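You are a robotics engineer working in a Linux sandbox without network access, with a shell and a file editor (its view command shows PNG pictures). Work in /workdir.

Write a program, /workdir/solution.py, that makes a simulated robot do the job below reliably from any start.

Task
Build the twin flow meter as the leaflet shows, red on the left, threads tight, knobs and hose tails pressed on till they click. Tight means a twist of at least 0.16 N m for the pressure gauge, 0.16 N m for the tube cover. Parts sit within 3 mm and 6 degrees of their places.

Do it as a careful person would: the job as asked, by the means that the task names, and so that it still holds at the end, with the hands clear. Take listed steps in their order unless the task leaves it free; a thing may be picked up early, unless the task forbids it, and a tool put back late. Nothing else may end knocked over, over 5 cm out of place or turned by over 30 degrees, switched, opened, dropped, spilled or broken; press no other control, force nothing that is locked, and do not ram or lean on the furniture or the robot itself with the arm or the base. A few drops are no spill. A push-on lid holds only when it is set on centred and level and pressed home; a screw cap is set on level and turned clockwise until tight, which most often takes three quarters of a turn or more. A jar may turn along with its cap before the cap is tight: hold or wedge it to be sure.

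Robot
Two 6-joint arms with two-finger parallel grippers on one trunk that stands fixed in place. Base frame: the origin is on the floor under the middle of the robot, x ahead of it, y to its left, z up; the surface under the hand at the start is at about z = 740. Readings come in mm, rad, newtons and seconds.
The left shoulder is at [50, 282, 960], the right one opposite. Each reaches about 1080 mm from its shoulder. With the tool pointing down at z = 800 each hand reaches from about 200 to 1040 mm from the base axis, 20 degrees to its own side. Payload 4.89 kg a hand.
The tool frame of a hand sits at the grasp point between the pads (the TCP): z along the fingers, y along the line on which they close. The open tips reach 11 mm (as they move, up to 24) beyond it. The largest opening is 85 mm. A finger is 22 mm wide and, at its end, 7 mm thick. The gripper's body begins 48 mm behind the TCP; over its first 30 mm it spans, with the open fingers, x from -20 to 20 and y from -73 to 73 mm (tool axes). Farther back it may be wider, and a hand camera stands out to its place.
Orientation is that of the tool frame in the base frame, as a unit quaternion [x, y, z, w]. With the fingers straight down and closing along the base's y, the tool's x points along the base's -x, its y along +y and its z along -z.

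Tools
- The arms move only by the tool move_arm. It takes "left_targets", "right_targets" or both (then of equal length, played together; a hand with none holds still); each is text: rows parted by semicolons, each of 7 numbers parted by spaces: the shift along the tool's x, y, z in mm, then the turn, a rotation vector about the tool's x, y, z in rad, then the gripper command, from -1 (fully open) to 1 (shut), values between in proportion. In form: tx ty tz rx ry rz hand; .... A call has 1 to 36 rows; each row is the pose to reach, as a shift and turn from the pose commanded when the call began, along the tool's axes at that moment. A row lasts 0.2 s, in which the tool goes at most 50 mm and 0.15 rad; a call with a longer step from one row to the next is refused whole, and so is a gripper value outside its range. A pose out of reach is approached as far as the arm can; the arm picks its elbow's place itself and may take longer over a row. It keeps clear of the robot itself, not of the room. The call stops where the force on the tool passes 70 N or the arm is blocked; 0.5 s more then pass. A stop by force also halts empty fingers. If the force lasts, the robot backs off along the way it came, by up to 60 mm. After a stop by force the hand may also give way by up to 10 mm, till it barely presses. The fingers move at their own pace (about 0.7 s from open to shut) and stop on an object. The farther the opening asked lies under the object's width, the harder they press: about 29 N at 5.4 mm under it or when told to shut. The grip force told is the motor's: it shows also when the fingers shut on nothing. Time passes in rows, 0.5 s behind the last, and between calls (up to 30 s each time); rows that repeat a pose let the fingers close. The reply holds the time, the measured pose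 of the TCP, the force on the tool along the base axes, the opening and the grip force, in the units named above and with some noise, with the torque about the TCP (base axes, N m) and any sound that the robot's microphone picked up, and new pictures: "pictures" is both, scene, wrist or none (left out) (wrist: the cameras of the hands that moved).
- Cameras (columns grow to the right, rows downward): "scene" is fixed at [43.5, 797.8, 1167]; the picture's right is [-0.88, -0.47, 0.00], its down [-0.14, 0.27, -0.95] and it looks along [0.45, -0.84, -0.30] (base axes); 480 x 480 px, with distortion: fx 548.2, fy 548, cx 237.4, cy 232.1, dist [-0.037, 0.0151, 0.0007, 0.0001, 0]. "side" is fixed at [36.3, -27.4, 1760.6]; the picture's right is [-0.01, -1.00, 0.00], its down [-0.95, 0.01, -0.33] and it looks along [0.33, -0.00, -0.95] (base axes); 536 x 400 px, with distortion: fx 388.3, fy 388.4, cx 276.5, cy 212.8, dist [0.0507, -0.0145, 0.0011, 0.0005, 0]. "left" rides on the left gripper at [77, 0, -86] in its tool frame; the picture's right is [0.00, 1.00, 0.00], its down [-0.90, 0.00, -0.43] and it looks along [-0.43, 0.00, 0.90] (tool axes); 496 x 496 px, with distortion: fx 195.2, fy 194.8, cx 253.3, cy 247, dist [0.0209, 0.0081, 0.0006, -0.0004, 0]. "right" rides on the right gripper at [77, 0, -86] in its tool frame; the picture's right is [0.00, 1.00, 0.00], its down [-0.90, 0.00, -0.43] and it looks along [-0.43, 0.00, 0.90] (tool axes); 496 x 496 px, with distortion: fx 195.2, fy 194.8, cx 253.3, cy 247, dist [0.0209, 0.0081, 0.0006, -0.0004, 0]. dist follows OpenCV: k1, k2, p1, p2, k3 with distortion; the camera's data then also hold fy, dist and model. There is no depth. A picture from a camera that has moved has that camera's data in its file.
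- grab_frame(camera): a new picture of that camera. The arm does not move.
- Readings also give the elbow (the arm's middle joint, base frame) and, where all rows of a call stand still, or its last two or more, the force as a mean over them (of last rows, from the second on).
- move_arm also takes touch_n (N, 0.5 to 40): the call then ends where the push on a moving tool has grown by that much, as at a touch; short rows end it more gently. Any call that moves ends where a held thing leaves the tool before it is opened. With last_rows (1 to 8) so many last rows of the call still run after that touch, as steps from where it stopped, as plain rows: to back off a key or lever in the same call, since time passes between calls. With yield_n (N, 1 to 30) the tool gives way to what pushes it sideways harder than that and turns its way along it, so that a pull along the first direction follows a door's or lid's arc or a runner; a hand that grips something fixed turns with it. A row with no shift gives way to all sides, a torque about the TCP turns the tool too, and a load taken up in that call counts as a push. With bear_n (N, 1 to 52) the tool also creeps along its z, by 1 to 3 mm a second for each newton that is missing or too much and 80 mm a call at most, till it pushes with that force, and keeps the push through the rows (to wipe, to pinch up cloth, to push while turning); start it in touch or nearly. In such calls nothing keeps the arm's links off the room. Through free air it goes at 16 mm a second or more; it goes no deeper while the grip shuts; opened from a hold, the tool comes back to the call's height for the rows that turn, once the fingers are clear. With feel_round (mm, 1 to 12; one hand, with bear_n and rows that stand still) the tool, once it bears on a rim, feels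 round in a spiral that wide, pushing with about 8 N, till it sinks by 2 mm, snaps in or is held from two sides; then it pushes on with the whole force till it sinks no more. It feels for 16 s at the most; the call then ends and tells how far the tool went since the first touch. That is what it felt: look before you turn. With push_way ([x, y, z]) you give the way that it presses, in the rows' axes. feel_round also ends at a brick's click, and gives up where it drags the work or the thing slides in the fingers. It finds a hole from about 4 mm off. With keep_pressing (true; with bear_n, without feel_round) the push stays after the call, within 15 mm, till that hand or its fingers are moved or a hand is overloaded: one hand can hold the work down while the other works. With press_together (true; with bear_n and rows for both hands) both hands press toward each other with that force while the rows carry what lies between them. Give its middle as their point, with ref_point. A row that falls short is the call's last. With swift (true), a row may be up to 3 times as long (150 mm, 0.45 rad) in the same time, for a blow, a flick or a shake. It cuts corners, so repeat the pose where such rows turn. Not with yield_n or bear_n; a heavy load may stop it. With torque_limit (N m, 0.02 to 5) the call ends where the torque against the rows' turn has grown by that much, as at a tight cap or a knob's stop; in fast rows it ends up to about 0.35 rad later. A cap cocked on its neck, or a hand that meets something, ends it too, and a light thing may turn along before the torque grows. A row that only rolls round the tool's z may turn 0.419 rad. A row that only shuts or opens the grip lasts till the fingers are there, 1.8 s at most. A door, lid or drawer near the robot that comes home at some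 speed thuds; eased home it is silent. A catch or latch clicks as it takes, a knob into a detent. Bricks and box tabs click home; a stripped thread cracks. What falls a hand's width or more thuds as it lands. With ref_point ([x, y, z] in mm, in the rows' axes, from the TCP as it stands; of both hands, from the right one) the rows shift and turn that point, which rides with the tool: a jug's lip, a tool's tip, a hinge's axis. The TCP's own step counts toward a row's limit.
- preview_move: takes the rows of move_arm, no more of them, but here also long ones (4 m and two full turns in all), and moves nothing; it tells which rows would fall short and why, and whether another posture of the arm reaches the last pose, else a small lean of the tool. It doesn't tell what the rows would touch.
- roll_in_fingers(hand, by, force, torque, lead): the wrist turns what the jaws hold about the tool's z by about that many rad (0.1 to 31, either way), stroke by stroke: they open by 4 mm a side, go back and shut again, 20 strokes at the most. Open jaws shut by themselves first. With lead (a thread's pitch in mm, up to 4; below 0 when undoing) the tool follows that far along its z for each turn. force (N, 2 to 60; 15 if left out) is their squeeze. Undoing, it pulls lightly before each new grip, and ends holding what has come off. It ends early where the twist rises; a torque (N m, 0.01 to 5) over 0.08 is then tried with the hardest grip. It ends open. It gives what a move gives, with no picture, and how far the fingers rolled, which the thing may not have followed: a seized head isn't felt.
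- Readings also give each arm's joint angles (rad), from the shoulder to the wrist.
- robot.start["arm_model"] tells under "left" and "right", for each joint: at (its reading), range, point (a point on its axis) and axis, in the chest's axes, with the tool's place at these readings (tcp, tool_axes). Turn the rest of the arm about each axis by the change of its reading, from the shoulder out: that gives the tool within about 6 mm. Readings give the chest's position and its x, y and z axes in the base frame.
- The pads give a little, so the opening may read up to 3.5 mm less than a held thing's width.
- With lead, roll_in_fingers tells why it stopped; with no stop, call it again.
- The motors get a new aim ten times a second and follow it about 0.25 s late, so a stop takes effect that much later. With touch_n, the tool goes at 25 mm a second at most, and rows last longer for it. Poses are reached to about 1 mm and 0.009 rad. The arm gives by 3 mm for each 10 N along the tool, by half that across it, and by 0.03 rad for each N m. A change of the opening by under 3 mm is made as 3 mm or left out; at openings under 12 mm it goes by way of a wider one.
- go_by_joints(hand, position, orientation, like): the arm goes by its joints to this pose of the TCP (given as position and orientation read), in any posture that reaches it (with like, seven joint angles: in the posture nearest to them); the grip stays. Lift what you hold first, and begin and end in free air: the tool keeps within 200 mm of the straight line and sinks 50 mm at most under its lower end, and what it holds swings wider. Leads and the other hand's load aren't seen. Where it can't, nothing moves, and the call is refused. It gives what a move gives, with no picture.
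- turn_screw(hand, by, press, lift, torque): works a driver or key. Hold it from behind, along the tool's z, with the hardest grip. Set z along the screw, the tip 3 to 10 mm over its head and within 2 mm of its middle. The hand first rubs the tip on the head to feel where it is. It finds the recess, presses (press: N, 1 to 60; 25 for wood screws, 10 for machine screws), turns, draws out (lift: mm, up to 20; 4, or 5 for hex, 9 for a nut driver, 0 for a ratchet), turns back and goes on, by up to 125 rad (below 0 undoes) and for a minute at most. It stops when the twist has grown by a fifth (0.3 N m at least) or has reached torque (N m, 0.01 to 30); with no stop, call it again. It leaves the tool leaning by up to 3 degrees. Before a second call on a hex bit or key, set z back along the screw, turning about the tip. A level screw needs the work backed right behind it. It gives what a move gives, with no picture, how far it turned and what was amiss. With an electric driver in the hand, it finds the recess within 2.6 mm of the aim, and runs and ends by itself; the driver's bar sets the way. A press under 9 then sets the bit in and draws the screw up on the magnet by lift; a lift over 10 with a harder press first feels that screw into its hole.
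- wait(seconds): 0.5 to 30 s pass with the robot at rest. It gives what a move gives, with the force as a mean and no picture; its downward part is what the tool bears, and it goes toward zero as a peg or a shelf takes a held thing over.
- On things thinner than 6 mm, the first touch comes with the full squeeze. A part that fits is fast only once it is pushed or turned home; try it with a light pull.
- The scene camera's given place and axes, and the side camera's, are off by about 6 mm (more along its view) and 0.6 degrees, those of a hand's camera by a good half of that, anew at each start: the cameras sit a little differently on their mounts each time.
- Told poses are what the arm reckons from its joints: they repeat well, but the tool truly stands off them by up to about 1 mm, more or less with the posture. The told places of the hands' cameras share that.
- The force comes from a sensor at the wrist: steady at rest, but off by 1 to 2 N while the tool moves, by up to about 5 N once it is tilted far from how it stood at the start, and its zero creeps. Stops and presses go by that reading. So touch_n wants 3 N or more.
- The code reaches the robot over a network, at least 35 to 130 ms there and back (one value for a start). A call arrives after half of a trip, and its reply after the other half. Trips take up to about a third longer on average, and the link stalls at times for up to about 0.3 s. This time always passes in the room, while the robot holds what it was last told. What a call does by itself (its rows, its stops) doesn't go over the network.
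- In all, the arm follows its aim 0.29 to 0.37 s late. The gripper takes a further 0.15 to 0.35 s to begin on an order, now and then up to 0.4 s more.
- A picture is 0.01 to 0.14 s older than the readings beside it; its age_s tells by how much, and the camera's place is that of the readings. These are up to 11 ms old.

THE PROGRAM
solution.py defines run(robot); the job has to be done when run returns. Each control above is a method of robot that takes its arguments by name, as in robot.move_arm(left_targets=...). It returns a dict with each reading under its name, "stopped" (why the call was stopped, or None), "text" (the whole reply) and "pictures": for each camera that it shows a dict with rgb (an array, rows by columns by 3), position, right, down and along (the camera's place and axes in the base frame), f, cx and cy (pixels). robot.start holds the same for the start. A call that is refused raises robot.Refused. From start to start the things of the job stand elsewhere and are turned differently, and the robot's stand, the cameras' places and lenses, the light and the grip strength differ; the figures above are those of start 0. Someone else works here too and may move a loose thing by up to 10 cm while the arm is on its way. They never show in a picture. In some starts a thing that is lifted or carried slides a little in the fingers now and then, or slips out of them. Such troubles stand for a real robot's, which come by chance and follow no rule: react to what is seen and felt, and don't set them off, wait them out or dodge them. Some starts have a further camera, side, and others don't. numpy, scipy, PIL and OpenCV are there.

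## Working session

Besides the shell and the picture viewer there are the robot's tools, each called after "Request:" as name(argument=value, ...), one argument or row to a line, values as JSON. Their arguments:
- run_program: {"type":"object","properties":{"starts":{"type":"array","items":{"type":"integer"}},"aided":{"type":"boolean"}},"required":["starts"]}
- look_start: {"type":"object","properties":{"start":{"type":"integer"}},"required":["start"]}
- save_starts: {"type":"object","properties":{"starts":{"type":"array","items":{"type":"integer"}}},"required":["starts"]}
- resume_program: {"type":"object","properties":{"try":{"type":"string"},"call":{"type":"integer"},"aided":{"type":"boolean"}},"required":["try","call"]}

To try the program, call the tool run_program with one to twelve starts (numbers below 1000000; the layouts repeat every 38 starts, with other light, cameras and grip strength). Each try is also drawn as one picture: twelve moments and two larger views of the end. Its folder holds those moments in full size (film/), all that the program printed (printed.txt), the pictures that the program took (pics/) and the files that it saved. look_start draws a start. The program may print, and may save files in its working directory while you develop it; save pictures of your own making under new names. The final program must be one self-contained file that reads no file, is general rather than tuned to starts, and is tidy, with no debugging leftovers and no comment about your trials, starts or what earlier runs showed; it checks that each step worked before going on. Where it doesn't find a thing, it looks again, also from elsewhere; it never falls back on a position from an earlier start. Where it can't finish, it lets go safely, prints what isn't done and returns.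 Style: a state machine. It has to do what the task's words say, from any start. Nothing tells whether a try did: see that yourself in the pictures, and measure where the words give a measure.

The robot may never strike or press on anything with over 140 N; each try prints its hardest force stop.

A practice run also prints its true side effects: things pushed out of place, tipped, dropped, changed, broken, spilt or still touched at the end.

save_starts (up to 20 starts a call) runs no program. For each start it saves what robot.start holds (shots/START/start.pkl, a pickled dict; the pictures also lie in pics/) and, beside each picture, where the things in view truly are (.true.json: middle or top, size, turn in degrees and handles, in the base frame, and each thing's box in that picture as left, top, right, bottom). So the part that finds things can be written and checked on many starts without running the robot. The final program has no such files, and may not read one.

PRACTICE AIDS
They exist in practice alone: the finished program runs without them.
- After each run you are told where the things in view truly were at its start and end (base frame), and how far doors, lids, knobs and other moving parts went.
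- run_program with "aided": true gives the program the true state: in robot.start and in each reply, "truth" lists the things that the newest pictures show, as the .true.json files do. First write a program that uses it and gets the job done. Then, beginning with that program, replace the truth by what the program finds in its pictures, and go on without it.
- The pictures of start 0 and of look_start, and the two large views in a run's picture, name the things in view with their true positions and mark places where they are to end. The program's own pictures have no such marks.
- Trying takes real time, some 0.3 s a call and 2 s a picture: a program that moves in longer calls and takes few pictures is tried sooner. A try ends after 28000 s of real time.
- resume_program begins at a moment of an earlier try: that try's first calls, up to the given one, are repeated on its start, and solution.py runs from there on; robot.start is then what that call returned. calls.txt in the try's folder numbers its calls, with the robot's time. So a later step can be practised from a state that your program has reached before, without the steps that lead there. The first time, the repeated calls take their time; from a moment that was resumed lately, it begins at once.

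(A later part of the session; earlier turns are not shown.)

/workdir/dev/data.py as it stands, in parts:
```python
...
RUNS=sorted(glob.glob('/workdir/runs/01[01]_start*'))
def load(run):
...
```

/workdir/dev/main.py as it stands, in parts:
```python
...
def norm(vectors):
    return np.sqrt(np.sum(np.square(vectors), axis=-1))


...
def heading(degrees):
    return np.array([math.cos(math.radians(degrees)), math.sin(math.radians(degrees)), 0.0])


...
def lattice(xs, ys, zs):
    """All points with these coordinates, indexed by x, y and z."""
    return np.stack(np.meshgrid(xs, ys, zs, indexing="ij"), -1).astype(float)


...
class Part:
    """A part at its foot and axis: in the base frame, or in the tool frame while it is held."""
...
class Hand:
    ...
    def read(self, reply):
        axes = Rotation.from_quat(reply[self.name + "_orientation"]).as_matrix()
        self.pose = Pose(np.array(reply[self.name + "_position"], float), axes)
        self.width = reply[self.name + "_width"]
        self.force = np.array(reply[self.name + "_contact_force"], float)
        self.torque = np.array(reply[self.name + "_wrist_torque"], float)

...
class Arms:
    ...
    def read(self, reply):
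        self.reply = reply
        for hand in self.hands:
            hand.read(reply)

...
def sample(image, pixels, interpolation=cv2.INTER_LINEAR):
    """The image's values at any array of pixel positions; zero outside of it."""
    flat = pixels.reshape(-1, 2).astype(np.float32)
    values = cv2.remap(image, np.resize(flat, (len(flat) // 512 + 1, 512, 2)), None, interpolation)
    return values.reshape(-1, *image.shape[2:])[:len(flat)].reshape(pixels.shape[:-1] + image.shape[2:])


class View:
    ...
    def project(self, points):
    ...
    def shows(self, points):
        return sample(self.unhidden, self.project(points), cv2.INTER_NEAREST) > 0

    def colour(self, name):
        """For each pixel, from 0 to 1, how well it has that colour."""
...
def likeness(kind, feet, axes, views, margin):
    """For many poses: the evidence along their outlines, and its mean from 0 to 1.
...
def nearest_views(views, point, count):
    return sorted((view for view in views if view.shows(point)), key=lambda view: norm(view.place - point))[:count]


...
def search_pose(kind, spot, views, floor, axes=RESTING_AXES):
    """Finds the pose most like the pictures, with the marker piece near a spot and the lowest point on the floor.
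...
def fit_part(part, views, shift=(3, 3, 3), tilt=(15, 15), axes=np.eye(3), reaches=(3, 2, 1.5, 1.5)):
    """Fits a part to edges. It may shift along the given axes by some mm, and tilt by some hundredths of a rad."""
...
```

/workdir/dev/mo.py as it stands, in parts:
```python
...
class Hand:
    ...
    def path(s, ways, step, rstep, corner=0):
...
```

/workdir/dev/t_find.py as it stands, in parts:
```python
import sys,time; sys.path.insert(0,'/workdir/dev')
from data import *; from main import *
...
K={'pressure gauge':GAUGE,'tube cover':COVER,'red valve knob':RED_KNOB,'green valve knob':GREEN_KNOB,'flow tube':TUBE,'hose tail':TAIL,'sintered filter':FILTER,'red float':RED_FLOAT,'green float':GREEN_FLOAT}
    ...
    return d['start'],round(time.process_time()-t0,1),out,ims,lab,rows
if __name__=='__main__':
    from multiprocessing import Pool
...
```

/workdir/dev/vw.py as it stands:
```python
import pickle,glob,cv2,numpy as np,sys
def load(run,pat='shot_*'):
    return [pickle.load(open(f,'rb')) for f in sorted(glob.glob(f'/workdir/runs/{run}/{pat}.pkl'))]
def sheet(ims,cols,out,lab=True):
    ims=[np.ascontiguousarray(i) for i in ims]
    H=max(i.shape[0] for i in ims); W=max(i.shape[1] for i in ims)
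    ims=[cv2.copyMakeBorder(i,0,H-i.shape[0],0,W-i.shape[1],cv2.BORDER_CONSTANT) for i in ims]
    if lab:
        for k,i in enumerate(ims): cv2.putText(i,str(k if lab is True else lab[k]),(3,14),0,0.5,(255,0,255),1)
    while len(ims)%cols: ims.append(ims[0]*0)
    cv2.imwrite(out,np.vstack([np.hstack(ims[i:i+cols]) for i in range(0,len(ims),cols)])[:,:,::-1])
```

View /tmp/a.png

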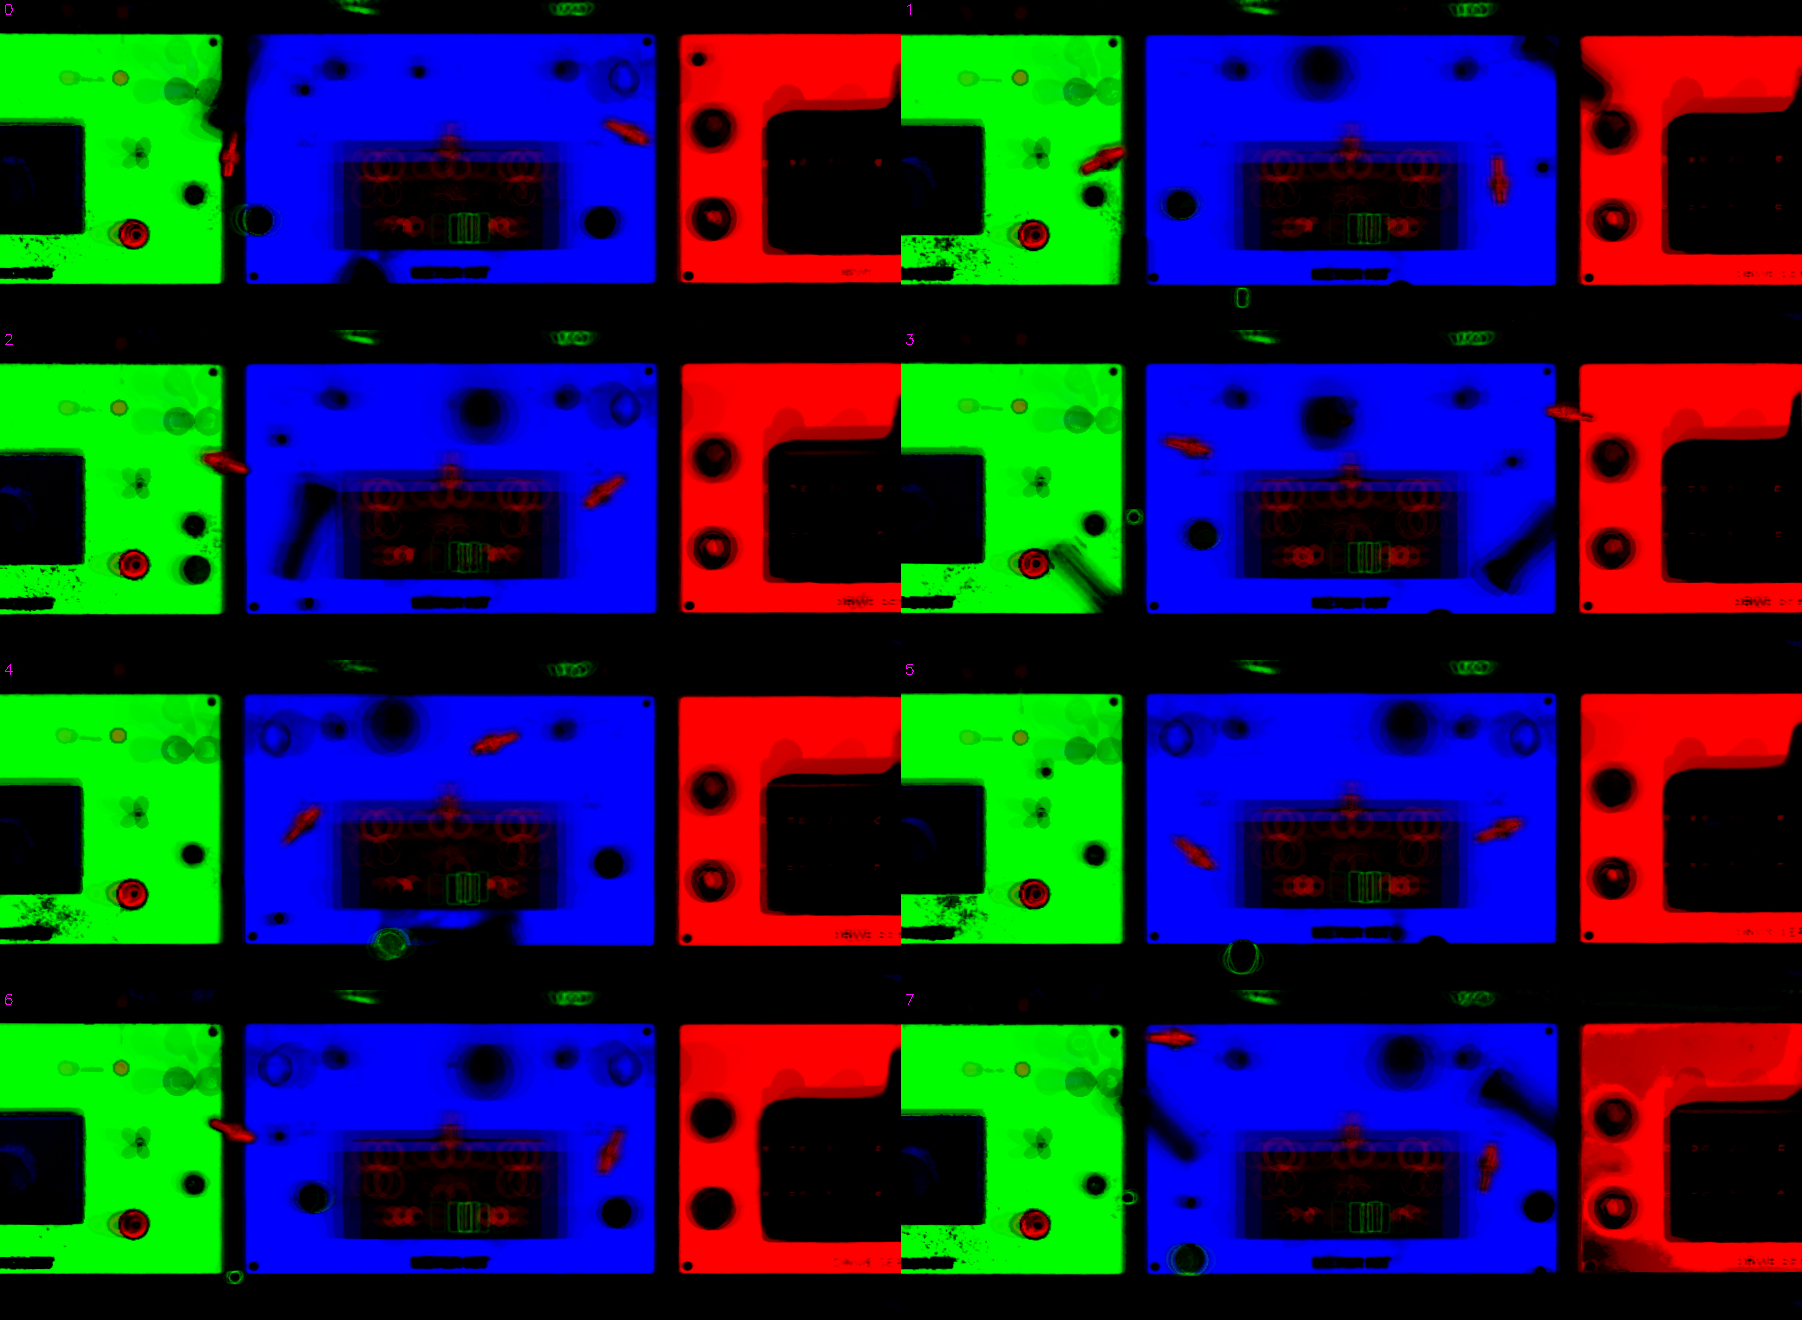

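```bash
cd /workdir && cat > /tmp/s.py <<'E'
import sys; sys.path.insert(0,'/workdir/dev')
from t_find import *
def bare(v,boxes):
    im=np.log(cv2.GaussianBlur(v.image,(0,0),1.0)+15)
    rough=norm(cv2.morphologyEx(im,cv2.MORPH_GRADIENT,np.ones((3,3))))
    ch=im-im.mean(2,keepdims=True); m=0
    for g in boxes:
        s=v.shows(g)
        if s.sum()<20: continue
        c=sample(ch,v.project(g[s])); k=sample(v.colour(boxes_names[id(g)]),v.project(g[s]))>.3
        if k.sum()<10: continue
        m=m|(norm(ch-np.median(c[k],0))<0.13)
    return np.float32(m&(rough<0.14)&(v.image.max(2)>45))
ims=[];raw=[]
for r in ('5','31','155','163','153','167'):
    d=load(r); O=d['trueO']; V=d['views']('survey','roll'); t0=time.process_time()
    boxes=[O+lattice(np.arange(-80,160,8),np.arange(a,b,8),[-36]).reshape(-1,3) for a,b in ((-200,200),(235,600),(-600,-235))]
    boxes_names={id(g):n for g,n in zip(boxes,MATS)}
    B=[bare(v,boxes) for v in V]
    grid=np.float32(O+lattice(np.arange(-80,162,3),np.r_[-450:-234:3,235:451:3],np.arange(-34,80,4)))
    px=[v.project(grid) for v in V]; sh=[sample(v.unhidden,p,cv2.INTER_NEAREST)*(200/norm(grid-np.float32(v.place)))**2 for v,p in zip(V,px)]
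    free=sum(sample(b,p)*s for b,p,s in zip(B,px,sh))/(sum(sh)+1e-6)
    H=np.cumprod(free<0.15,axis=2).sum(2)*4
    print(r,time.process_time()-t0,[int(H[(x+80)//3-2:(x+80)//3+3,72+(y-235)//3-2:72+(y-235)//3+3].max()) for x,y in ((110,260),(120,330),(45,310),(-35,317),(5,255))])
    ims.append(cv2.resize(cv2.applyColorMap(np.uint8(H*2),cv2.COLORMAP_TURBO)[::-1,::-1,::-1],None,fx=4,fy=4,interpolation=0))
    if len(raw)<3:
        v=nearest_views(V,O+[110,260,0],3)[2]; raw.append(np.uint8(np.clip(v.image*(0.5+0.5*B[V.index(v)][...,None]),0,255))[:324])
sheet(ims+raw,3,'/tmp/a.png')
E
python3 /tmp/s.py
```

```text
5 1.2280015560000002 [16, 36, 44, 72, 28]
31 1.175536695 [76, 48, 44, 72, 28]
155 1.1596775709999996 [116, 52, 48, 72, 28]
163 1.1278516400000003 [12, 48, 44, 76, 24]
153 1.1473320080000002 [8, 28, 44, 72, 28]
167 1.1693811410000006 [16, 48, 44, 68, 28]
```

View /tmp/a.png

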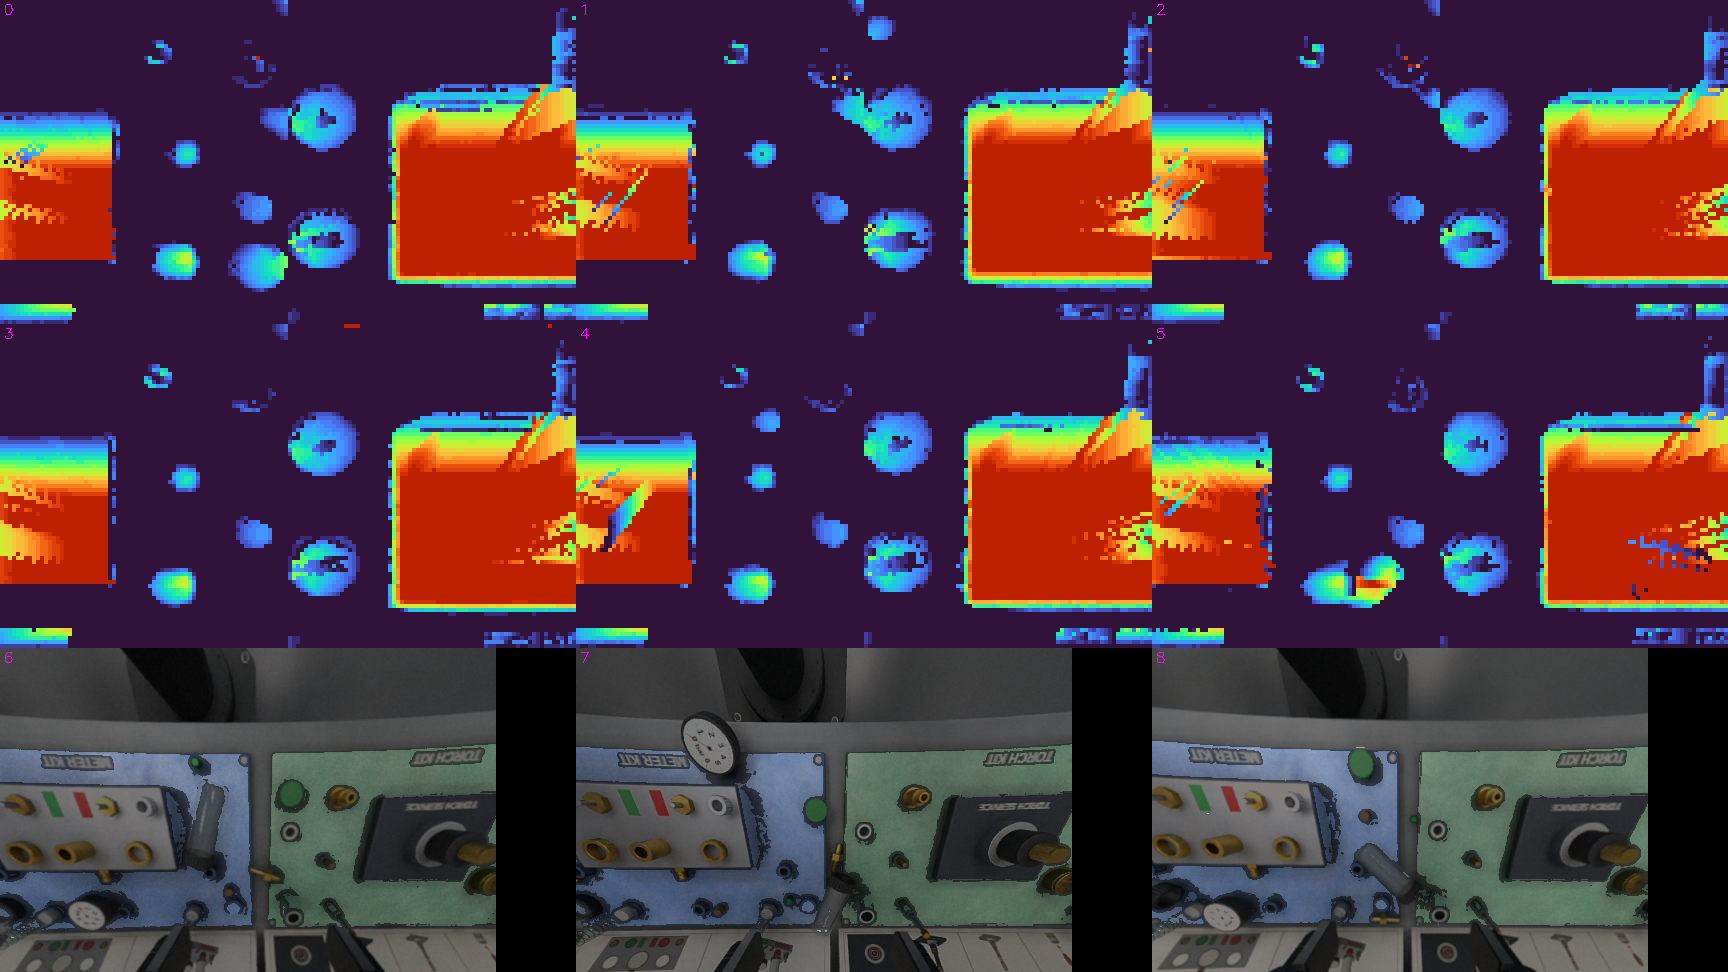

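```bash
cd /workdir && python3 - <<'E'
s=open('/tmp/s.py').read()
s=s.replace("    free=sum(","""    for i,v in enumerate(V):
        e=np.float32(v.place); g=e+(grid-e)*((750-e[2])/(grid[...,2:]-e[2]))-np.float32(O)
        sh[i]=sh[i]*((g[...,0]>-82)&(g[...,0]<162)&(abs(abs(g[...,1])-217.5)>16))
    free=sum(""")
s=s.replace("/(sum(sh)+1e-6)","/(sum(sh)+1e-6); cnt=sum((x>0)*1 for x in sh)")
s=s.replace("H=np.cumprod(free<0.15,axis=2).sum(2)*4","occ=(free<0.25)&(cnt>=3); H=(occ*np.arange(1,occ.shape[2]+1)).max(2)*4")
s=s.replace("len(raw)<3","0")
open('/tmp/s.py','w').write(s)
E
python3 /tmp/s.py
```

```text
5 1.3302597120000001 [88, 64, 48, 72, 32]
31 1.2789808849999997 [88, 68, 48, 72, 32]
155 1.2766833380000002 [88, 72, 48, 72, 28]
163 1.2919733840000003 [92, 68, 48, 76, 28]
153 1.2708796329999998 [88, 64, 108, 72, 32]
167 1.2761630420000003 [88, 68, 44, 72, 32]
```

View /tmp/a.png

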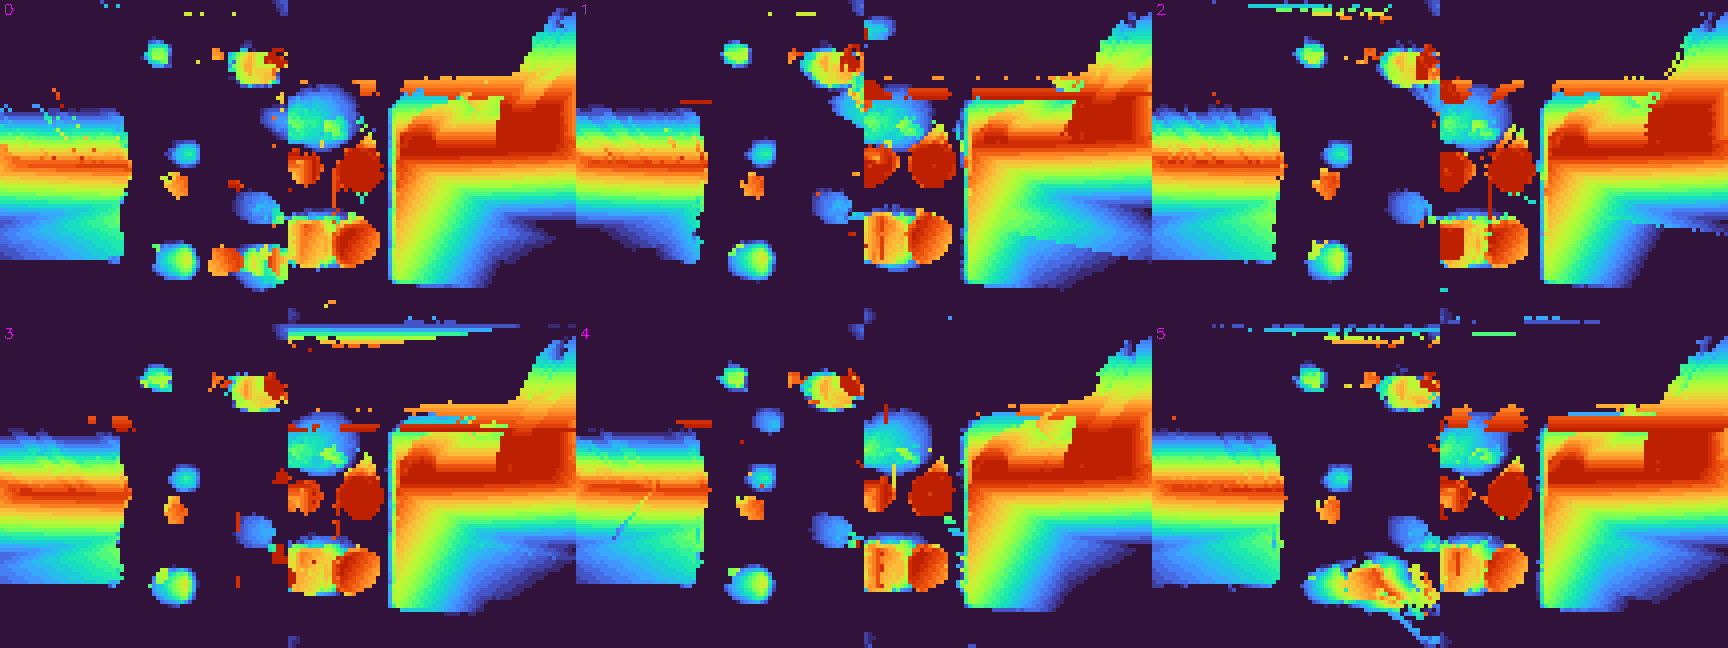

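```bash
cd /workdir && python3 - <<'E'
s=open('/tmp/s.py').read()
s=s.replace("occ=(free<0.25)&(cnt>=3); H=(occ*np.arange(1,occ.shape[2]+1)).max(2)*4","gain=np.cumsum((0.4-free)*np.minimum(cnt/3,1)-0.02,2); H=(gain.argmax(2)+1)*4*(gain.max(2)>0.3)")
open('/tmp/s.py','w').write(s)
E
python3 /tmp/s.py
```

```text
5 1.301505131 [116, 104, 48, 116, 40]
31 1.2768473489999996 [116, 108, 48, 116, 36]
155 1.251494165 [116, 108, 48, 116, 32]
163 1.2657389019999998 [116, 108, 48, 116, 32]
153 1.2307000320000006 [116, 108, 48, 116, 40]
167 1.2345586869999998 [116, 104, 48, 116, 36]
```

View /tmp/a.png

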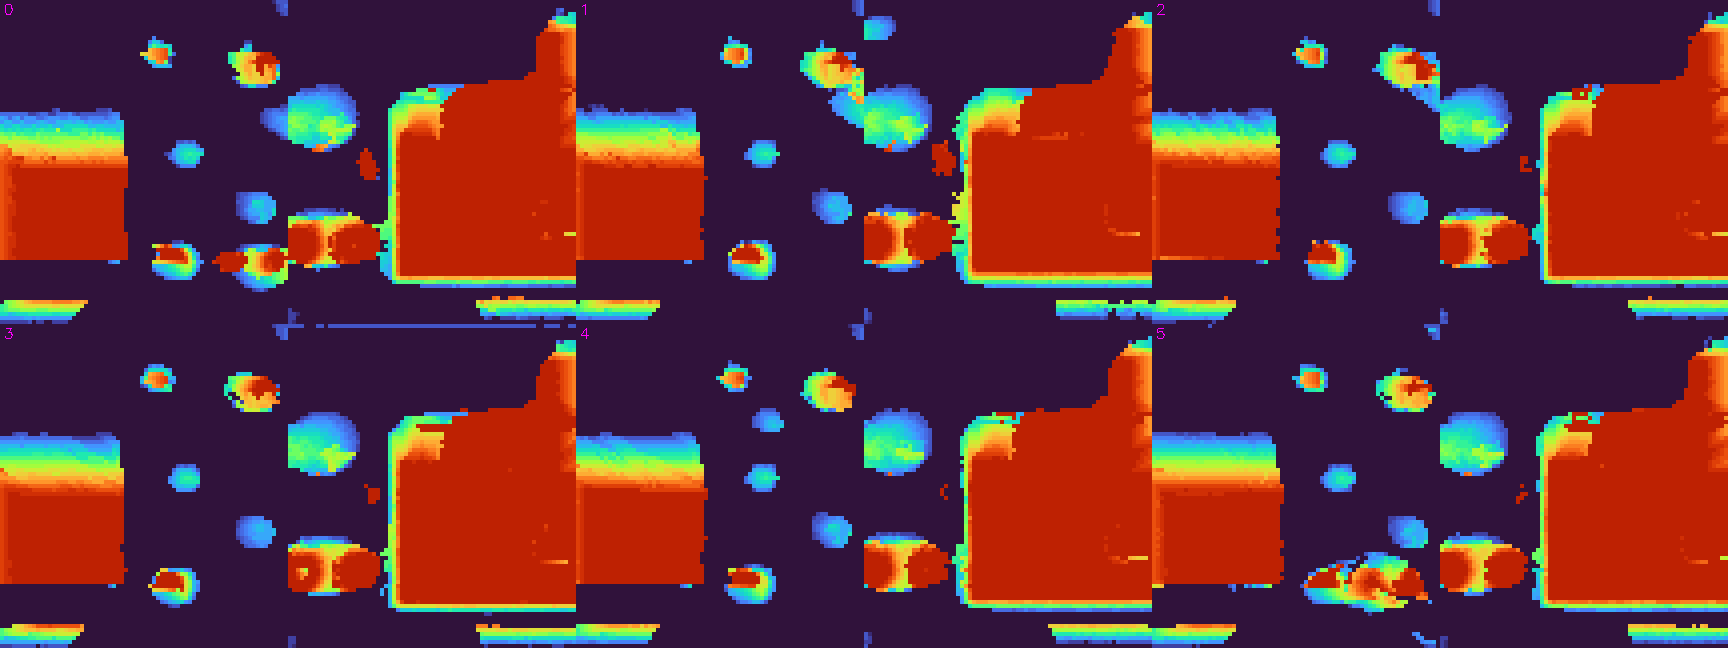

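```bash
cd /workdir && python3 - <<'E'
s=open('/tmp/s.py').read()
s=s.replace("gain=np.cumsum((0.4-free)*np.minimum(cnt/3,1)-0.02,2)","gain=np.cumsum((0.45*np.exp(-(grid[...,2]-750)/45)-free)*np.minimum(cnt/3,1)-0.03,2)")
open('/tmp/s.py','w').write(s)
E
python3 /tmp/s.py
```

```text
5 1.3223975979999998 [104, 100, 44, 72, 32]
31 1.289364135 [104, 104, 44, 72, 28]
155 1.3148949809999997 [104, 104, 48, 72, 28]
163 1.2814909350000008 [104, 104, 44, 72, 28]
153 1.2657636199999995 [104, 92, 44, 72, 28]
167 1.2904210230000004 [96, 104, 44, 68, 28]
```

View /tmp/a.png

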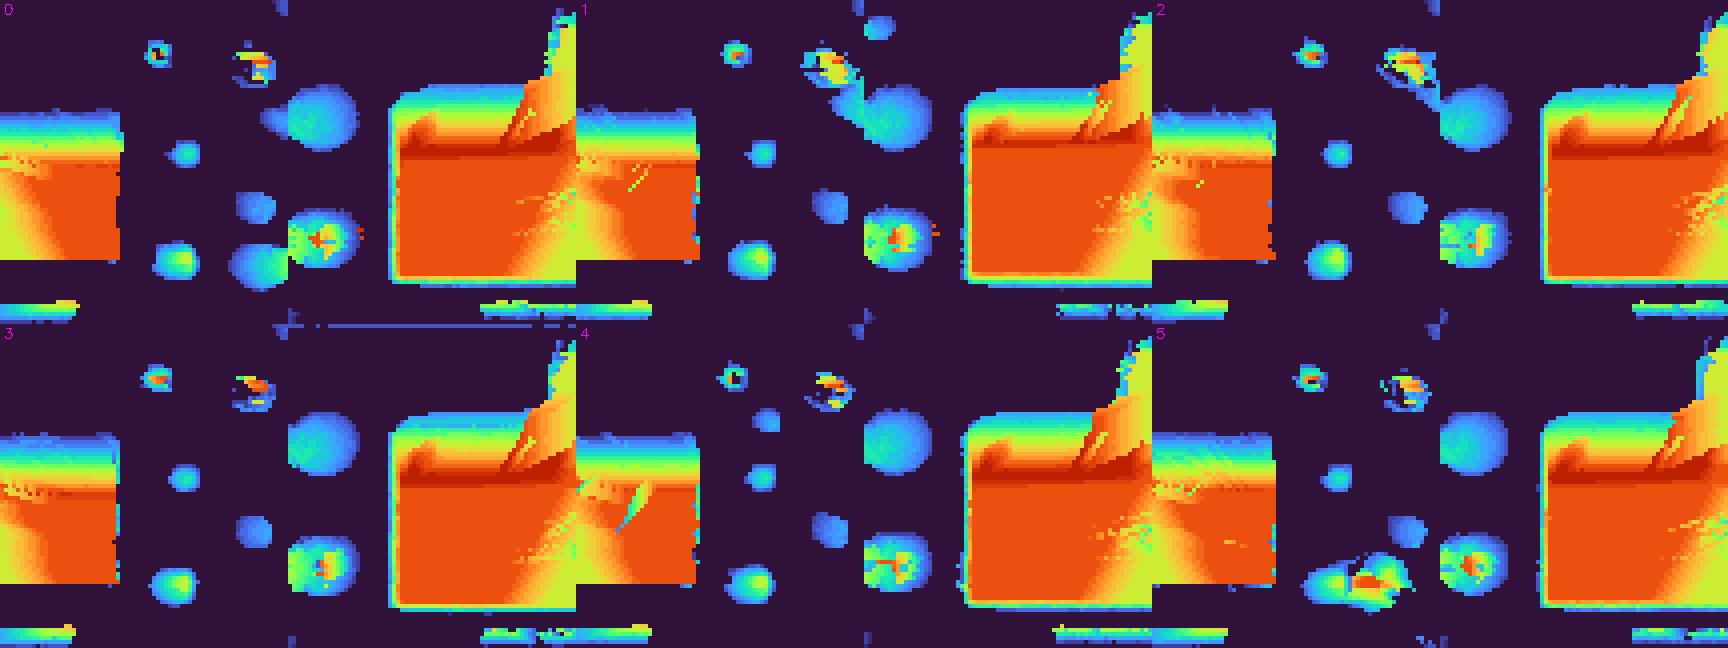

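```bash
cd /workdir && cp /tmp/s.py dev/t_clutter.py
sed -n 1,52p runs/009_start45/solution.py | cut -c1-260; grep -v "^shot" runs/009_start45/log.txt | cut -c1-200 | head -50
```

```text
import sys,os,time
sys.path.insert(0,'/workdir/dev')
from mo import *
def run(robot):
    b=Bot(robot); L,R=b.L,b.R; S=int(os.getcwd().split('start')[-1]); O=np.array([320,0,786.]); D=down(180); s=math.sqrt(.5)
    park={L:([560,380,1070],D),R:([560,-380,1070],D)}
    def use(h):
        o=L if h is R else R; b.fly({o:[park[o]]})
    def pick(h,c,ztip,w,wo,Rm=D,z=920):
        b.fly({h:[([c[0],c[1],z],Rm,wo),([c[0],c[1],ztip+tip(w)+30],Rm,wo)]}); b.go(h,[c[0],c[1],ztip+tip(w)]); b.grip(h,0); b.note(h,'shut'); b.go(h,[c[0],c[1],z])
    def press(h,xy,z0,z1,dz,fmax=38,z=920,Rm=D):
        b.fly({h:[([*xy,z],Rm)]}); b.go(h,[*xy,z0]); b.note(h,'over')
        b.go(h,[*xy,z1],step=5,touch_n=fmax); b.note(h,'touch')
    def leave(h,w,z=920):
        b.grip(h,w); b.go(h,[*h.pos[:2],z])
    if S==7:
        b.fly({R:[([400,0,950],D,30)]})
        for P in ([620,246,1074],[560,380,1070],[420,330,1150],[400,450,1100],[200,800,1050],[0,850,1050]):
            b.fly({L:[(P,rolled(1,np.array(P),-UP,0))]}); b.log('park',P,L.q)
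            for z in (775,900):
              for x in (215,260,310):
                path=[(np.array([x,y,z]),down(yaw),30) for y in range(160,400,20) for yaw in (180,)]
                r=robot.preview_move(right_targets=R.text(path))
                path=[(np.array([x,y,z]),down(yaw),30) for y in range(160,400,20) for yaw in (270,)]
                r2=robot.preview_move(right_targets=R.text(path))
                b.log('  ',z,x,r.get('right hand would fall short','')[:16],'|',r2.get('right hand would fall short','')[:16])
        b.fly({L:[([560,380,1070],D)]})
        zl,zr=np.array([0,-s,-s]),np.array([0,s,-s]); C=np.array([420,0,900.])
        RL,RR=frame(zl,np.array([-1.,0,0])),frame(zr,-zl)
        b.fly({R:[(C-zr*20,RR,10)],L:[(C-zl*100,RL,18)]}); b.note(L); b.note(R)
        b.shot(L); b.shot(R); b.shot('scene')
        b.go(L,C-zl*50); b.shot(L); b.shot(R); b.go(L,C-zl*30,step=3,touch_n=4); b.note(L,'touch'); b.log((C-L.at)@zl,L.force,R.force); b.shot(L); b.shot(R); b.shot('scene')
        b.go(L,C-zl*100)
    if S==45:
        use(L); h=L
        def screw(name,w,n):
            for k in range(n):
                b.grip(h,w+8); b.fly({h:[(h.pos,rolled(1,h.pos,-UP,2.9))]}); b.grip(h,0); b.note(h,'regrip')
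                st=b.go(h,h.pos-[0,0,1.3],rolled(1,h.pos,-UP,-2.9),rstep=.415 if k<2 else .2,torque_limit=0.15); b.note(h,'turn%d'%k)
                b.truth(name)
                if st: break
            b.go(h,h.pos); b.note(h,'rest')
            for j in range(16):
                st=b.go(h,h.pos,h.rot@turn([0,0,.01 if j<8 else .04])); b.note(h,'fine')
        pick(h,[445,0],778,50,70); press(h,O[:2]+[20,0],816+24+21+2,840,2,5); b.truth('gauge'); screw('gauge',50,5); b.truth('gauge'); b.grip(h,70); h.pos,h.rot=h.at,h.axes; leave(h,70,940)
        pick(h,[448,110],812,18,35,z=940); press(h,O[:2]+[24+2,66],798+62+24.5+3,860,2,4,z=940); b.truth('flow tube')
        b.play({h:[(h.pos,h.rot,0)]*2},bear_n=8,feel_round=4); b.note(h,'feel')
        leave(h,35,960); b.truth('flow tube')
        b.fly({h:[(O+[24+60,66,135],D,85)]}); b.shot(h); b.go(h,O+[84,66,200])
        pick(h,[440,175],828,36,55,z=985); b.fly({h:[(O+[24+2,66,200],D)]}); b.go(h,O+[26,66,130],step=10); press(h,O[:2]+[26,66],798+78+23+6,880,2,5,z=916); b.truth('cover')
        b.play({h:[(h.pos,h.rot,0)]*2},bear_n=8,feel_round=4); b.note(h,'feel'); b.truth('cover')
        screw('cover',37,5); leave(h,60,980); b.truth('cover')
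shut 6.1 l [445.4, 0.1, 798.9] F [0.5, -0.3, 0.1] T [0.0, 0.05, 0.02] w 50.0 q7 0.588 | None []
over 9.8 l [339.8, -0.2, 863.5] F [0.5, 0.3, -0.5] T [-0.05, 0.07, 0.01] w 50.0 q7 0.723 | None []
touch 11.2 l [340.3, -0.1, 854.9] F [0.5, -0.4, 1.6] T [0.0, 0.03, 0.01] w 50.0 q7 0.721 | stopped in row 4 (left hand): the force on the tool changed by as much as was asked; the commanded pose now l
   truth [('pressure gauge', [340.0, 0.0, 831.0], 0, -89.0)]
regrip 16.8 l [340.2, -0.4, 855.2] F [0.3, 0.5, -0.2] T [-0.06, 0.01, -0.04] w 49.3 q7 2.896 | None []
turn0 20.7 l [340.1, -0.3, 853.7] F [0.5, 0.1, 0.0] T [-0.02, 0.06, 0.02] w 49.3 q7 -2.906 | None []
   truth [('pressure gauge', [340.0, 0.0, 830.0], 0, -62.0)]
regrip 27.9 l [340.0, -0.4, 853.8] F [0.7, 0.0, -0.2] T [-0.04, 0.07, -0.01] w 49.6 q7 2.89 | None []
turn1 31.4 l [340.6, -0.3, 852.9] F [0.2, -0.9, 2.6] T [0.39, -0.12, 0.04] w 49.6 q7 -2.908 | None []
   truth [('pressure gauge', [340.0, 0.0, 829.0], 0, -34.0)]
regrip 38.8 l [340.3, -0.3, 852.4] F [0.7, -0.1, 0.1] T [0.01, 0.07, 0.01] w 50.0 q7 2.896 | None []
turn2 45.3 l [340.5, -0.1, 851.3] F [0.1, 0.3, 0.0] T [-0.05, -0.04, 0.03] w 50.0 q7 -2.901 | None []
   truth [('pressure gauge', [340.0, 0.0, 827.0], 0, -6.0)]
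regrip 52.6 l [340.4, -0.3, 851.6] F [0.5, -0.3, -0.2] T [0.02, 0.03, 0.02] w 50.0 q7 2.899 | None []
turn3 54.9 l [339.9, -0.4, 851.2] F [1.1, -0.7, 0.4] T [0.08, 0.1, -0.23] w 50.0 q7 1.639 | stopped in row 9 (left hand): the torque grew by the amount asked; the commanded pose is now the measured on
   truth [('pressure gauge', [340.0, 0.0, 827.0], 0, -79.0)]
rest 55.9 l [339.9, -0.4, 851.2] F [1.3, -0.6, 0.1] T [0.09, 0.15, -0.23] w 50.0 q7 1.639 | None []
fine 56.8 l [339.9, -0.4, 851.2] F [1.0, -0.6, -0.1] T [0.06, 0.12, -0.03] w 50.0 q7 1.639 | None []
fine 57.7 l [339.9, -0.4, 851.2] F [0.8, -0.6, 0.0] T [0.06, 0.12, 0.25] w 50.0 q7 1.637 | None []
fine 58.6 l [339.9, -0.4, 851.2] F [0.9, -0.4, -0.4] T [0.03, 0.11, 0.24] w 50.0 q7 1.627 | None []
fine 59.5 l [339.9, -0.3, 851.2] F [1.1, -0.3, -0.6] T [0.0, 0.14, 0.25] w 50.0 q7 1.616 | None []
fine 60.4 l [339.9, -0.3, 851.2] F [0.9, -0.1, -0.6] T [-0.01, 0.11, 0.26] w 50.0 q7 1.606 | None []
fine 61.3 l [339.9, -0.3, 851.2] F [0.9, -0.2, -0.2] T [0.0, 0.11, 0.25] w 50.0 q7 1.597 | None []
fine 62.2 l [339.9, -0.3, 851.2] F [0.7, 0.1, 0.0] T [-0.06, 0.07, 0.27] w 50.0 q7 1.587 | None []
fine 63.1 l [339.9, -0.3, 851.2] F [0.8, -0.1, 0.4] T [-0.03, 0.09, 0.28] w 50.0 q7 1.578 | None []
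fine 64.0 l [339.9, -0.3, 851.2] F [0.8, 0.2, 0.0] T [-0.08, 0.1, 0.29] w 50.0 q7 1.536 | None []
fine 64.9 l [339.8, -0.3, 851.2] F [0.3, -0.4, 0.3] T [0.01, 0.04, 0.32] w 50.0 q7 1.496 | None []
fine 65.8 l [339.8, -0.3, 851.2] F [0.7, -0.6, 0.1] T [0.04, 0.1, 0.31] w 50.0 q7 1.454 | None []
fine 66.7 l [339.9, -0.2, 851.2] F [1.3, -0.4, 0.1] T [0.01, 0.17, 0.97] w 50.0 q7 1.44 | None []
fine 67.6 l [340.0, -0.1, 851.2] F [0.8, 0.0, 0.4] T [-0.02, 0.07, 0.66] w 49.6 q7 1.386 | None []
fine 68.5 l [340.1, 0.0, 851.2] F [0.5, -0.5, -0.3] T [0.03, 0.02, 0.78] w 49.3 q7 1.346 | None []
fine 69.4 l [340.3, 0.1, 851.2] F [1.5, -0.5, -0.2] T [0.03, 0.14, 0.98] w 49.3 q7 1.316 | None []
fine 70.3 l [340.1, 0.0, 851.2] F [0.5, 0.1, -0.3] T [-0.02, 0.08, 1.27] w 49.3 q7 1.281 | None []
   truth [('pressure gauge', [340.0, 0.0, 827.0], 0, -90.0)]
shut 78.0 l [448.0, 109.7, 836.1] F [1.3, 0.1, -0.1] T [-0.02, 0.17, 0.01] w 18.0 q7 0.407 | None []
over 81.7 l [345.6, 65.5, 887.7] F [0.1, 0.2, 0.0] T [-0.05, 0.0, 0.01] w 18.0 q7 0.59 | None []
touch 82.9 l [344.7, 65.5, 882.3] F [0.6, 0.0, -0.6] T [0.01, 0.14, -0.01] w 18.0 q7 0.59 | stopped in row 3 (left hand): the force on the tool changed by as much as was asked; the commanded pose now 
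   truth [('flow tube', [345.0, 66.0, 839.0], 0, -91.0), ('flow tube', [448.0, -110.0, 792.0], 0, -90.0)]
feel 101.3 l [347.9, 66.6, 871.0] F [4.8, -3.0, 7.3] T [-0.27, -0.3, 0.01] w 17.7 q7 0.564 | None ['the left tool went since the first touch: [2.4, 0.9, -1.1]']
   truth [('flow tube', [344.0, 66.0, 828.0], 0, -78.0), ('flow tube', [448.0, -110.0, 792.0], 0, -90.0)]
shut 112.0 l [438.5, 175.0, 850.3] F [1.0, -0.1, 0.6] T [0.03, 0.14, 0.01] w 36.4 q7 0.274 | None []
over 118.7 l [345.7, 65.5, 904.4] F [0.7, -0.1, -0.5] T [0.01, 0.09, 0.04] w 36.4 q7 0.593 | None []
touch 120.0 l [346.1, 65.5, 898.1] F [0.8, -0.1, 0.1] T [0.0, 0.06, 0.02] w 36.4 q7 0.593 | stopped in row 3 (left hand): the force on the tool changed by as much as was asked; the commanded pose now 
   truth [('tube cover', [347.0, 65.0, 850.0], 0, -90.0), ('tube cover', [440.0, -175.0, 801.0], 0, -90.0)]
feel 125.4 l [342.6, 66.3, 890.9] F [0.6, 0.4, 0.5] T [-0.12, -0.02, 0.0] w 36.4 q7 0.597 | stopped in row 2 (left hand): it sank and bears again, or is held from two sides; the commanded pose is now 
   truth [('tube cover', [344.0, 66.0, 842.0], 0, -90.0), ('tube cover', [440.0, -175.0, 801.0], 0, -90.0)]
regrip 130.4 l [343.4, 66.9, 891.0] F [1.8, 2.7, 0.6] T [0.03, 0.11, -0.03] w 35.7 q7 2.896 | None []
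turn0 134.7 l [343.3, 66.6, 889.9] F [1.3, 1.4, -0.1] T [-0.05, 0.04, 0.02] w 35.7 q7 -2.899 | None []
   truth [('tube cover', [344.0, 66.0, 841.0], 0, -62.0), ('tube cover', [440.0, -175.0, 801.0], 0, -90.0)]
regrip 141.3 l [343.6, 66.9, 890.1] F [2.7, 1.7, 0.1] T [-0.02, 0.03, 0.01] w 35.4 q7 2.901 | None []
```

```bash
cd /workdir && grep -n -i -B1 -A1 "snap\|feel\|felt" runs/008_start7/log.txt runs/008_start45/log.txt | cut -c1-330 | head -30; grep -n "bear_n\|touch_n=[12][0-9]" runs/008_start7/solution.py | cut -c1-250; sed -n '/def go/,/def fly/p' dev/mo.py | cut -c1-220
```

```text
runs/008_start7/log.txt-33- dn 45.3 r [292.7, 88.6, 837.9] F [-1.9, -2.4, 18.9] T [-0.04, 0.0, 0.01] w 7.2 q7 0.899 | None []
runs/008_start7/log.txt:34: dn 46.2 r [292.2, 88.2, 836.4] F [-4.1, -3.7, 20.5] T [-0.12, 0.05, 0.01] w 7.2 q7 0.899 | None ['heard: snap']
runs/008_start7/log.txt-35- dn 47.1 r [292.2, 88.2, 836.4] F [-3.4, -4.3, 25.8] T [-0.09, 0.07, -0.01] w 7.2 q7 0.899 | None []
--
runs/008_start7/log.txt-47-   truth [('red valve knob', [295.0, 45.0, 816.0], 1, 24.0), ('green valve knob', [253.0, 235.0, 759.0], 0, -98.0)]
runs/008_start7/log.txt:48:feel 71.4 r [291.1, 45.2, 827.4] F [-0.4, -0.5, 1.4] T [0.11, -0.1, -0.02] w 26.9 q7 0.853 | stopped in row 2 (right hand): it sank and bears again, or is held from two sides; the commanded pose is now the measured one ['the right tool went since the first touch: [-3.6, 0.2, -13.2]', 'heard: snap', 'st
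runs/008_start7/log.txt-49-   truth [('red valve knob', [292.0, 45.0, 803.0], 0, 24.0), ('green valve knob', [253.0, 235.0, 759.0], 0, -98.0)]
24:        b.play({h:[(h.pos,h.rot,0)]*2},bear_n=30,feel_round=5); b.note(h,'feel'); b.truth('knob'); leave(h,40); b.truth('knob'); b.shot(h)
    def go(s, h, p, R=None, g=None, step=45, rstep=.14, **kw):
        return s.play({h: h.path([(p, h.rot if R is None else R, h.gap if g is None else g)], step, rstep)}, **kw)
    def fly(s, ways, **kw):
```

```bash
cd /workdir && cat > dev/t_near.py <<'E'
import sys; sys.path.insert(0,'/workdir/dev')
from t_find import *
def run(r):
    d=load(r); O=d['trueO']; V=d['views']('survey','roll'); rows=[]
    if d['start']==161: return rows
    for k,t in enumerate(d['parts']):
        F=d['views']('above%d'%k,'near%d'%k)
        if len(F)<2: continue
        kind=K[t['name']]; c=np.array(t['centre'],float); h=F[0].hand; c=c+(d['block'][h.name][:3]-O)*[1,1,0]-[0,0,.3]
        vs=nearest_views(V,c,6); best=None
        mk=np.mean(kind.pieces[kind.marker][:2])-kind.length/2
        for a in ([UP] if t['tilt']<3 else [np.sin(np.radians(t['tilt']))*heading(y)+np.cos(np.radians(t['tilt']))*UP for y in range(0,360,10)]):
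            e=likeness(kind,(c-a*kind.length/2)[None],a[None],vs+F,2.5)[0][0]
            if best is None or e>best[0]: best=e,a
        p=search_pose(kind,c+best[1]*mk,vs,(739,755)); p=fit_part(p,vs)
        own=nearest_views([v for v in V if v.hand is h],c,3); out=[]
        for views in (F[:1],F[1:],F,F+own):
            q=fit_part(p,views,shift=(2,2,2),tilt=(6,6)); e=(q.middle-c)@d['shots'][[s['tag'] for s in d['shots']].index(F[0].tag)]['R']
            out.append([*e,q.lean-t['tilt'],q.quality])
        gone=max(fit_part(Part(kind,p.foot+s,p.axis),F[:1],shift=(2,2,2),tilt=(6,6)).quality for s in np.array([[0,50,0],[0,-50,0]]))
        rows.append((kind.name+(' up' if t['tilt']<3 else ' ly'),out,gone,d['start'],p.lean-t['tilt']))
    return rows
if __name__=='__main__':
    from multiprocessing import Pool
    cv2.setNumThreads(1); np.set_printoptions(precision=1,suppress=True,linewidth=200)
    rows=sum(Pool(2).map(run,RUNS,1),[]); pickle.dump(rows,open('/tmp/near.pkl','wb'))
    for n in sorted({r[0] for r in rows}):
        R=[r for r in rows if r[0]==n]; A=np.array([r[1] for r in R]); ok=np.array([abs(r[4])<25 for r in R]); A=A[ok]
        print('%-15s n%d bad%d'%(n,len(R),(~ok).sum()),*['m%s s%s'%(A[:,j,:4].mean(0),A[:,j,:4].std(0)) for j in (2,3)],'q %.2f %.2f gone %.2f'%(A[:,0,4].min(),A[:,1,4].min(),max(r[2] for r in R)))
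E
export OMP_NUM_THREADS=1 OPENBLAS_NUM_THREADS=1; time python3 dev/t_near.py
```

```text
filter ly       n3 bad0 m[-0.1  0.1 -1.3  1.4] s[0.1 0.4 0.1 4.5] m[-0.1  0.2 -1.3  1.4] s[0.2 0.3 0.2 4.2] q 0.66 0.72 gone 0.00
filter up       n12 bad0 m[ 0.2  0.1 -0.6  3.2] s[0.5 0.3 0.6 2.8] m[ 0.2  0.1 -0.6  3. ] s[0.5 0.3 0.5 2.8] q 0.43 0.00 gone 0.02
flow tube up    n30 bad0 m[ 0.2  0.  -1.   0.8] s[0.5 0.2 0.5 1.2] m[ 0.   0.  -1.1  0.5] s[0.5 0.2 0.4 1.1] q 0.25 0.06 gone 0.21
gauge ly        n3 bad0 m[-0.2  0.1  0.7  2.4] s[0.3 0.3 0.3 1.4] m[-0.   0.2  0.3  2.6] s[0.4 0.4 0.2 1.1] q 0.71 0.70 gone 0.08
gauge up        n12 bad0 m[-0.1  0.1  1.5  3.1] s[0.3 0.2 0.6 0.6] m[0.  0.2 1.3 2.9] s[0.3 0.2 0.6 0.5] q 0.52 0.66 gone 0.08
green float ly  n2 bad0 m[-0.  -0.4 -0.5 -1.6] s[0.5 0.2 0.3 3.4] m[ 0.  -0.2 -0.4 -1.6] s[0.4 0.3 0.1 3.5] q 0.81 0.80 gone 0.00
green float up  n12 bad0 m[ 0.3 -0.3 -0.3  2.5] s[0.5 0.3 0.6 2.1] m[ 0.2 -0.3 -0.3  2.5] s[0.4 0.4 0.7 1.6] q 0.46 0.40 gone 0.00
green knob ly   n5 bad0 m[ 0.2  0.2 -1.6  3.7] s[0.5 0.5 0.8 8.7] m[-0.1  0.1 -1.2  3.4] s[0.4 0.6 0.4 8.7] q 0.52 0.55 gone 0.00
green knob up   n9 bad1 m[-0.3 -0.1 -1.   4. ] s[0.4 0.4 0.6 2.2] m[-0.3  0.  -1.1  3.8] s[0.3 0.4 0.5 2. ] q 0.73 0.45 gone 0.00
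hose tail ly    n29 bad0 m[-0.1 -0.1 -0.2 -1.2] s[0.6 0.8 0.7 2.4] m[-0.2 -0.2 -0.4 -1.3] s[0.5 0.6 0.7 2.2] q 0.45 0.40 gone 0.16
hose tail up    n1 bad0 m[-0.9  0.2 -0.   0.7] s[0. 0. 0. 0.] m[ 0.   0.  -0.5  0.7] s[0. 0. 0. 0.] q 0.79 0.63 gone 0.00
red float ly    n1 bad0 m[-0.5  1.1 -0.4 11.3] s[0. 0. 0. 0.] m[-0.2  0.6 -0.1 11.5] s[0. 0. 0. 0.] q 0.83 0.72 gone 0.00
red float up    n13 bad0 m[-0.2  0.3 -0.2  3.3] s[0.5 0.5 1.1 2.8] m[-0.2  0.2 -0.4  3. ] s[0.4 0.4 1.  2.6] q 0.44 0.31 gone 0.00
red knob ly     n5 bad0 m[ 0.4  0.  -1.5 -3.1] s[0.4 0.3 0.4 2.1] m[-0.1 -0.2 -0.9 -2.8] s[0.2 0.3 0.7 1.5] q 0.59 0.69 gone 0.00
red knob up     n9 bad0 m[-0.3  0.3 -1.4  3.2] s[0.5 0.3 0.4 1.6] m[-0.2  0.4 -1.6  3.4] s[0.3 0.3 0.4 1.7] q 0.84 0.78 gone 0.00
tube cover ly   n16 bad0 m[ 0.2  0.1 -0.4  0.7] s[1.1 0.8 0.8 1.4] m[ 0.3  0.1 -0.3  0.7] s[1.  0.8 0.6 0.9] q 0.33 0.36 gone 0.13
tube cover up   n13 bad0 m[ 0.2  0.1 -0.9  0.4] s[0.3 0.3 1.3 0.3] m[-0.   0.  -0.4  0.5] s[0.4 0.2 1.2 0.6] q 0.14 0.28 gone 0.15
real	0m24.960s
user	0m46.369s
sys	0m0.622s
```

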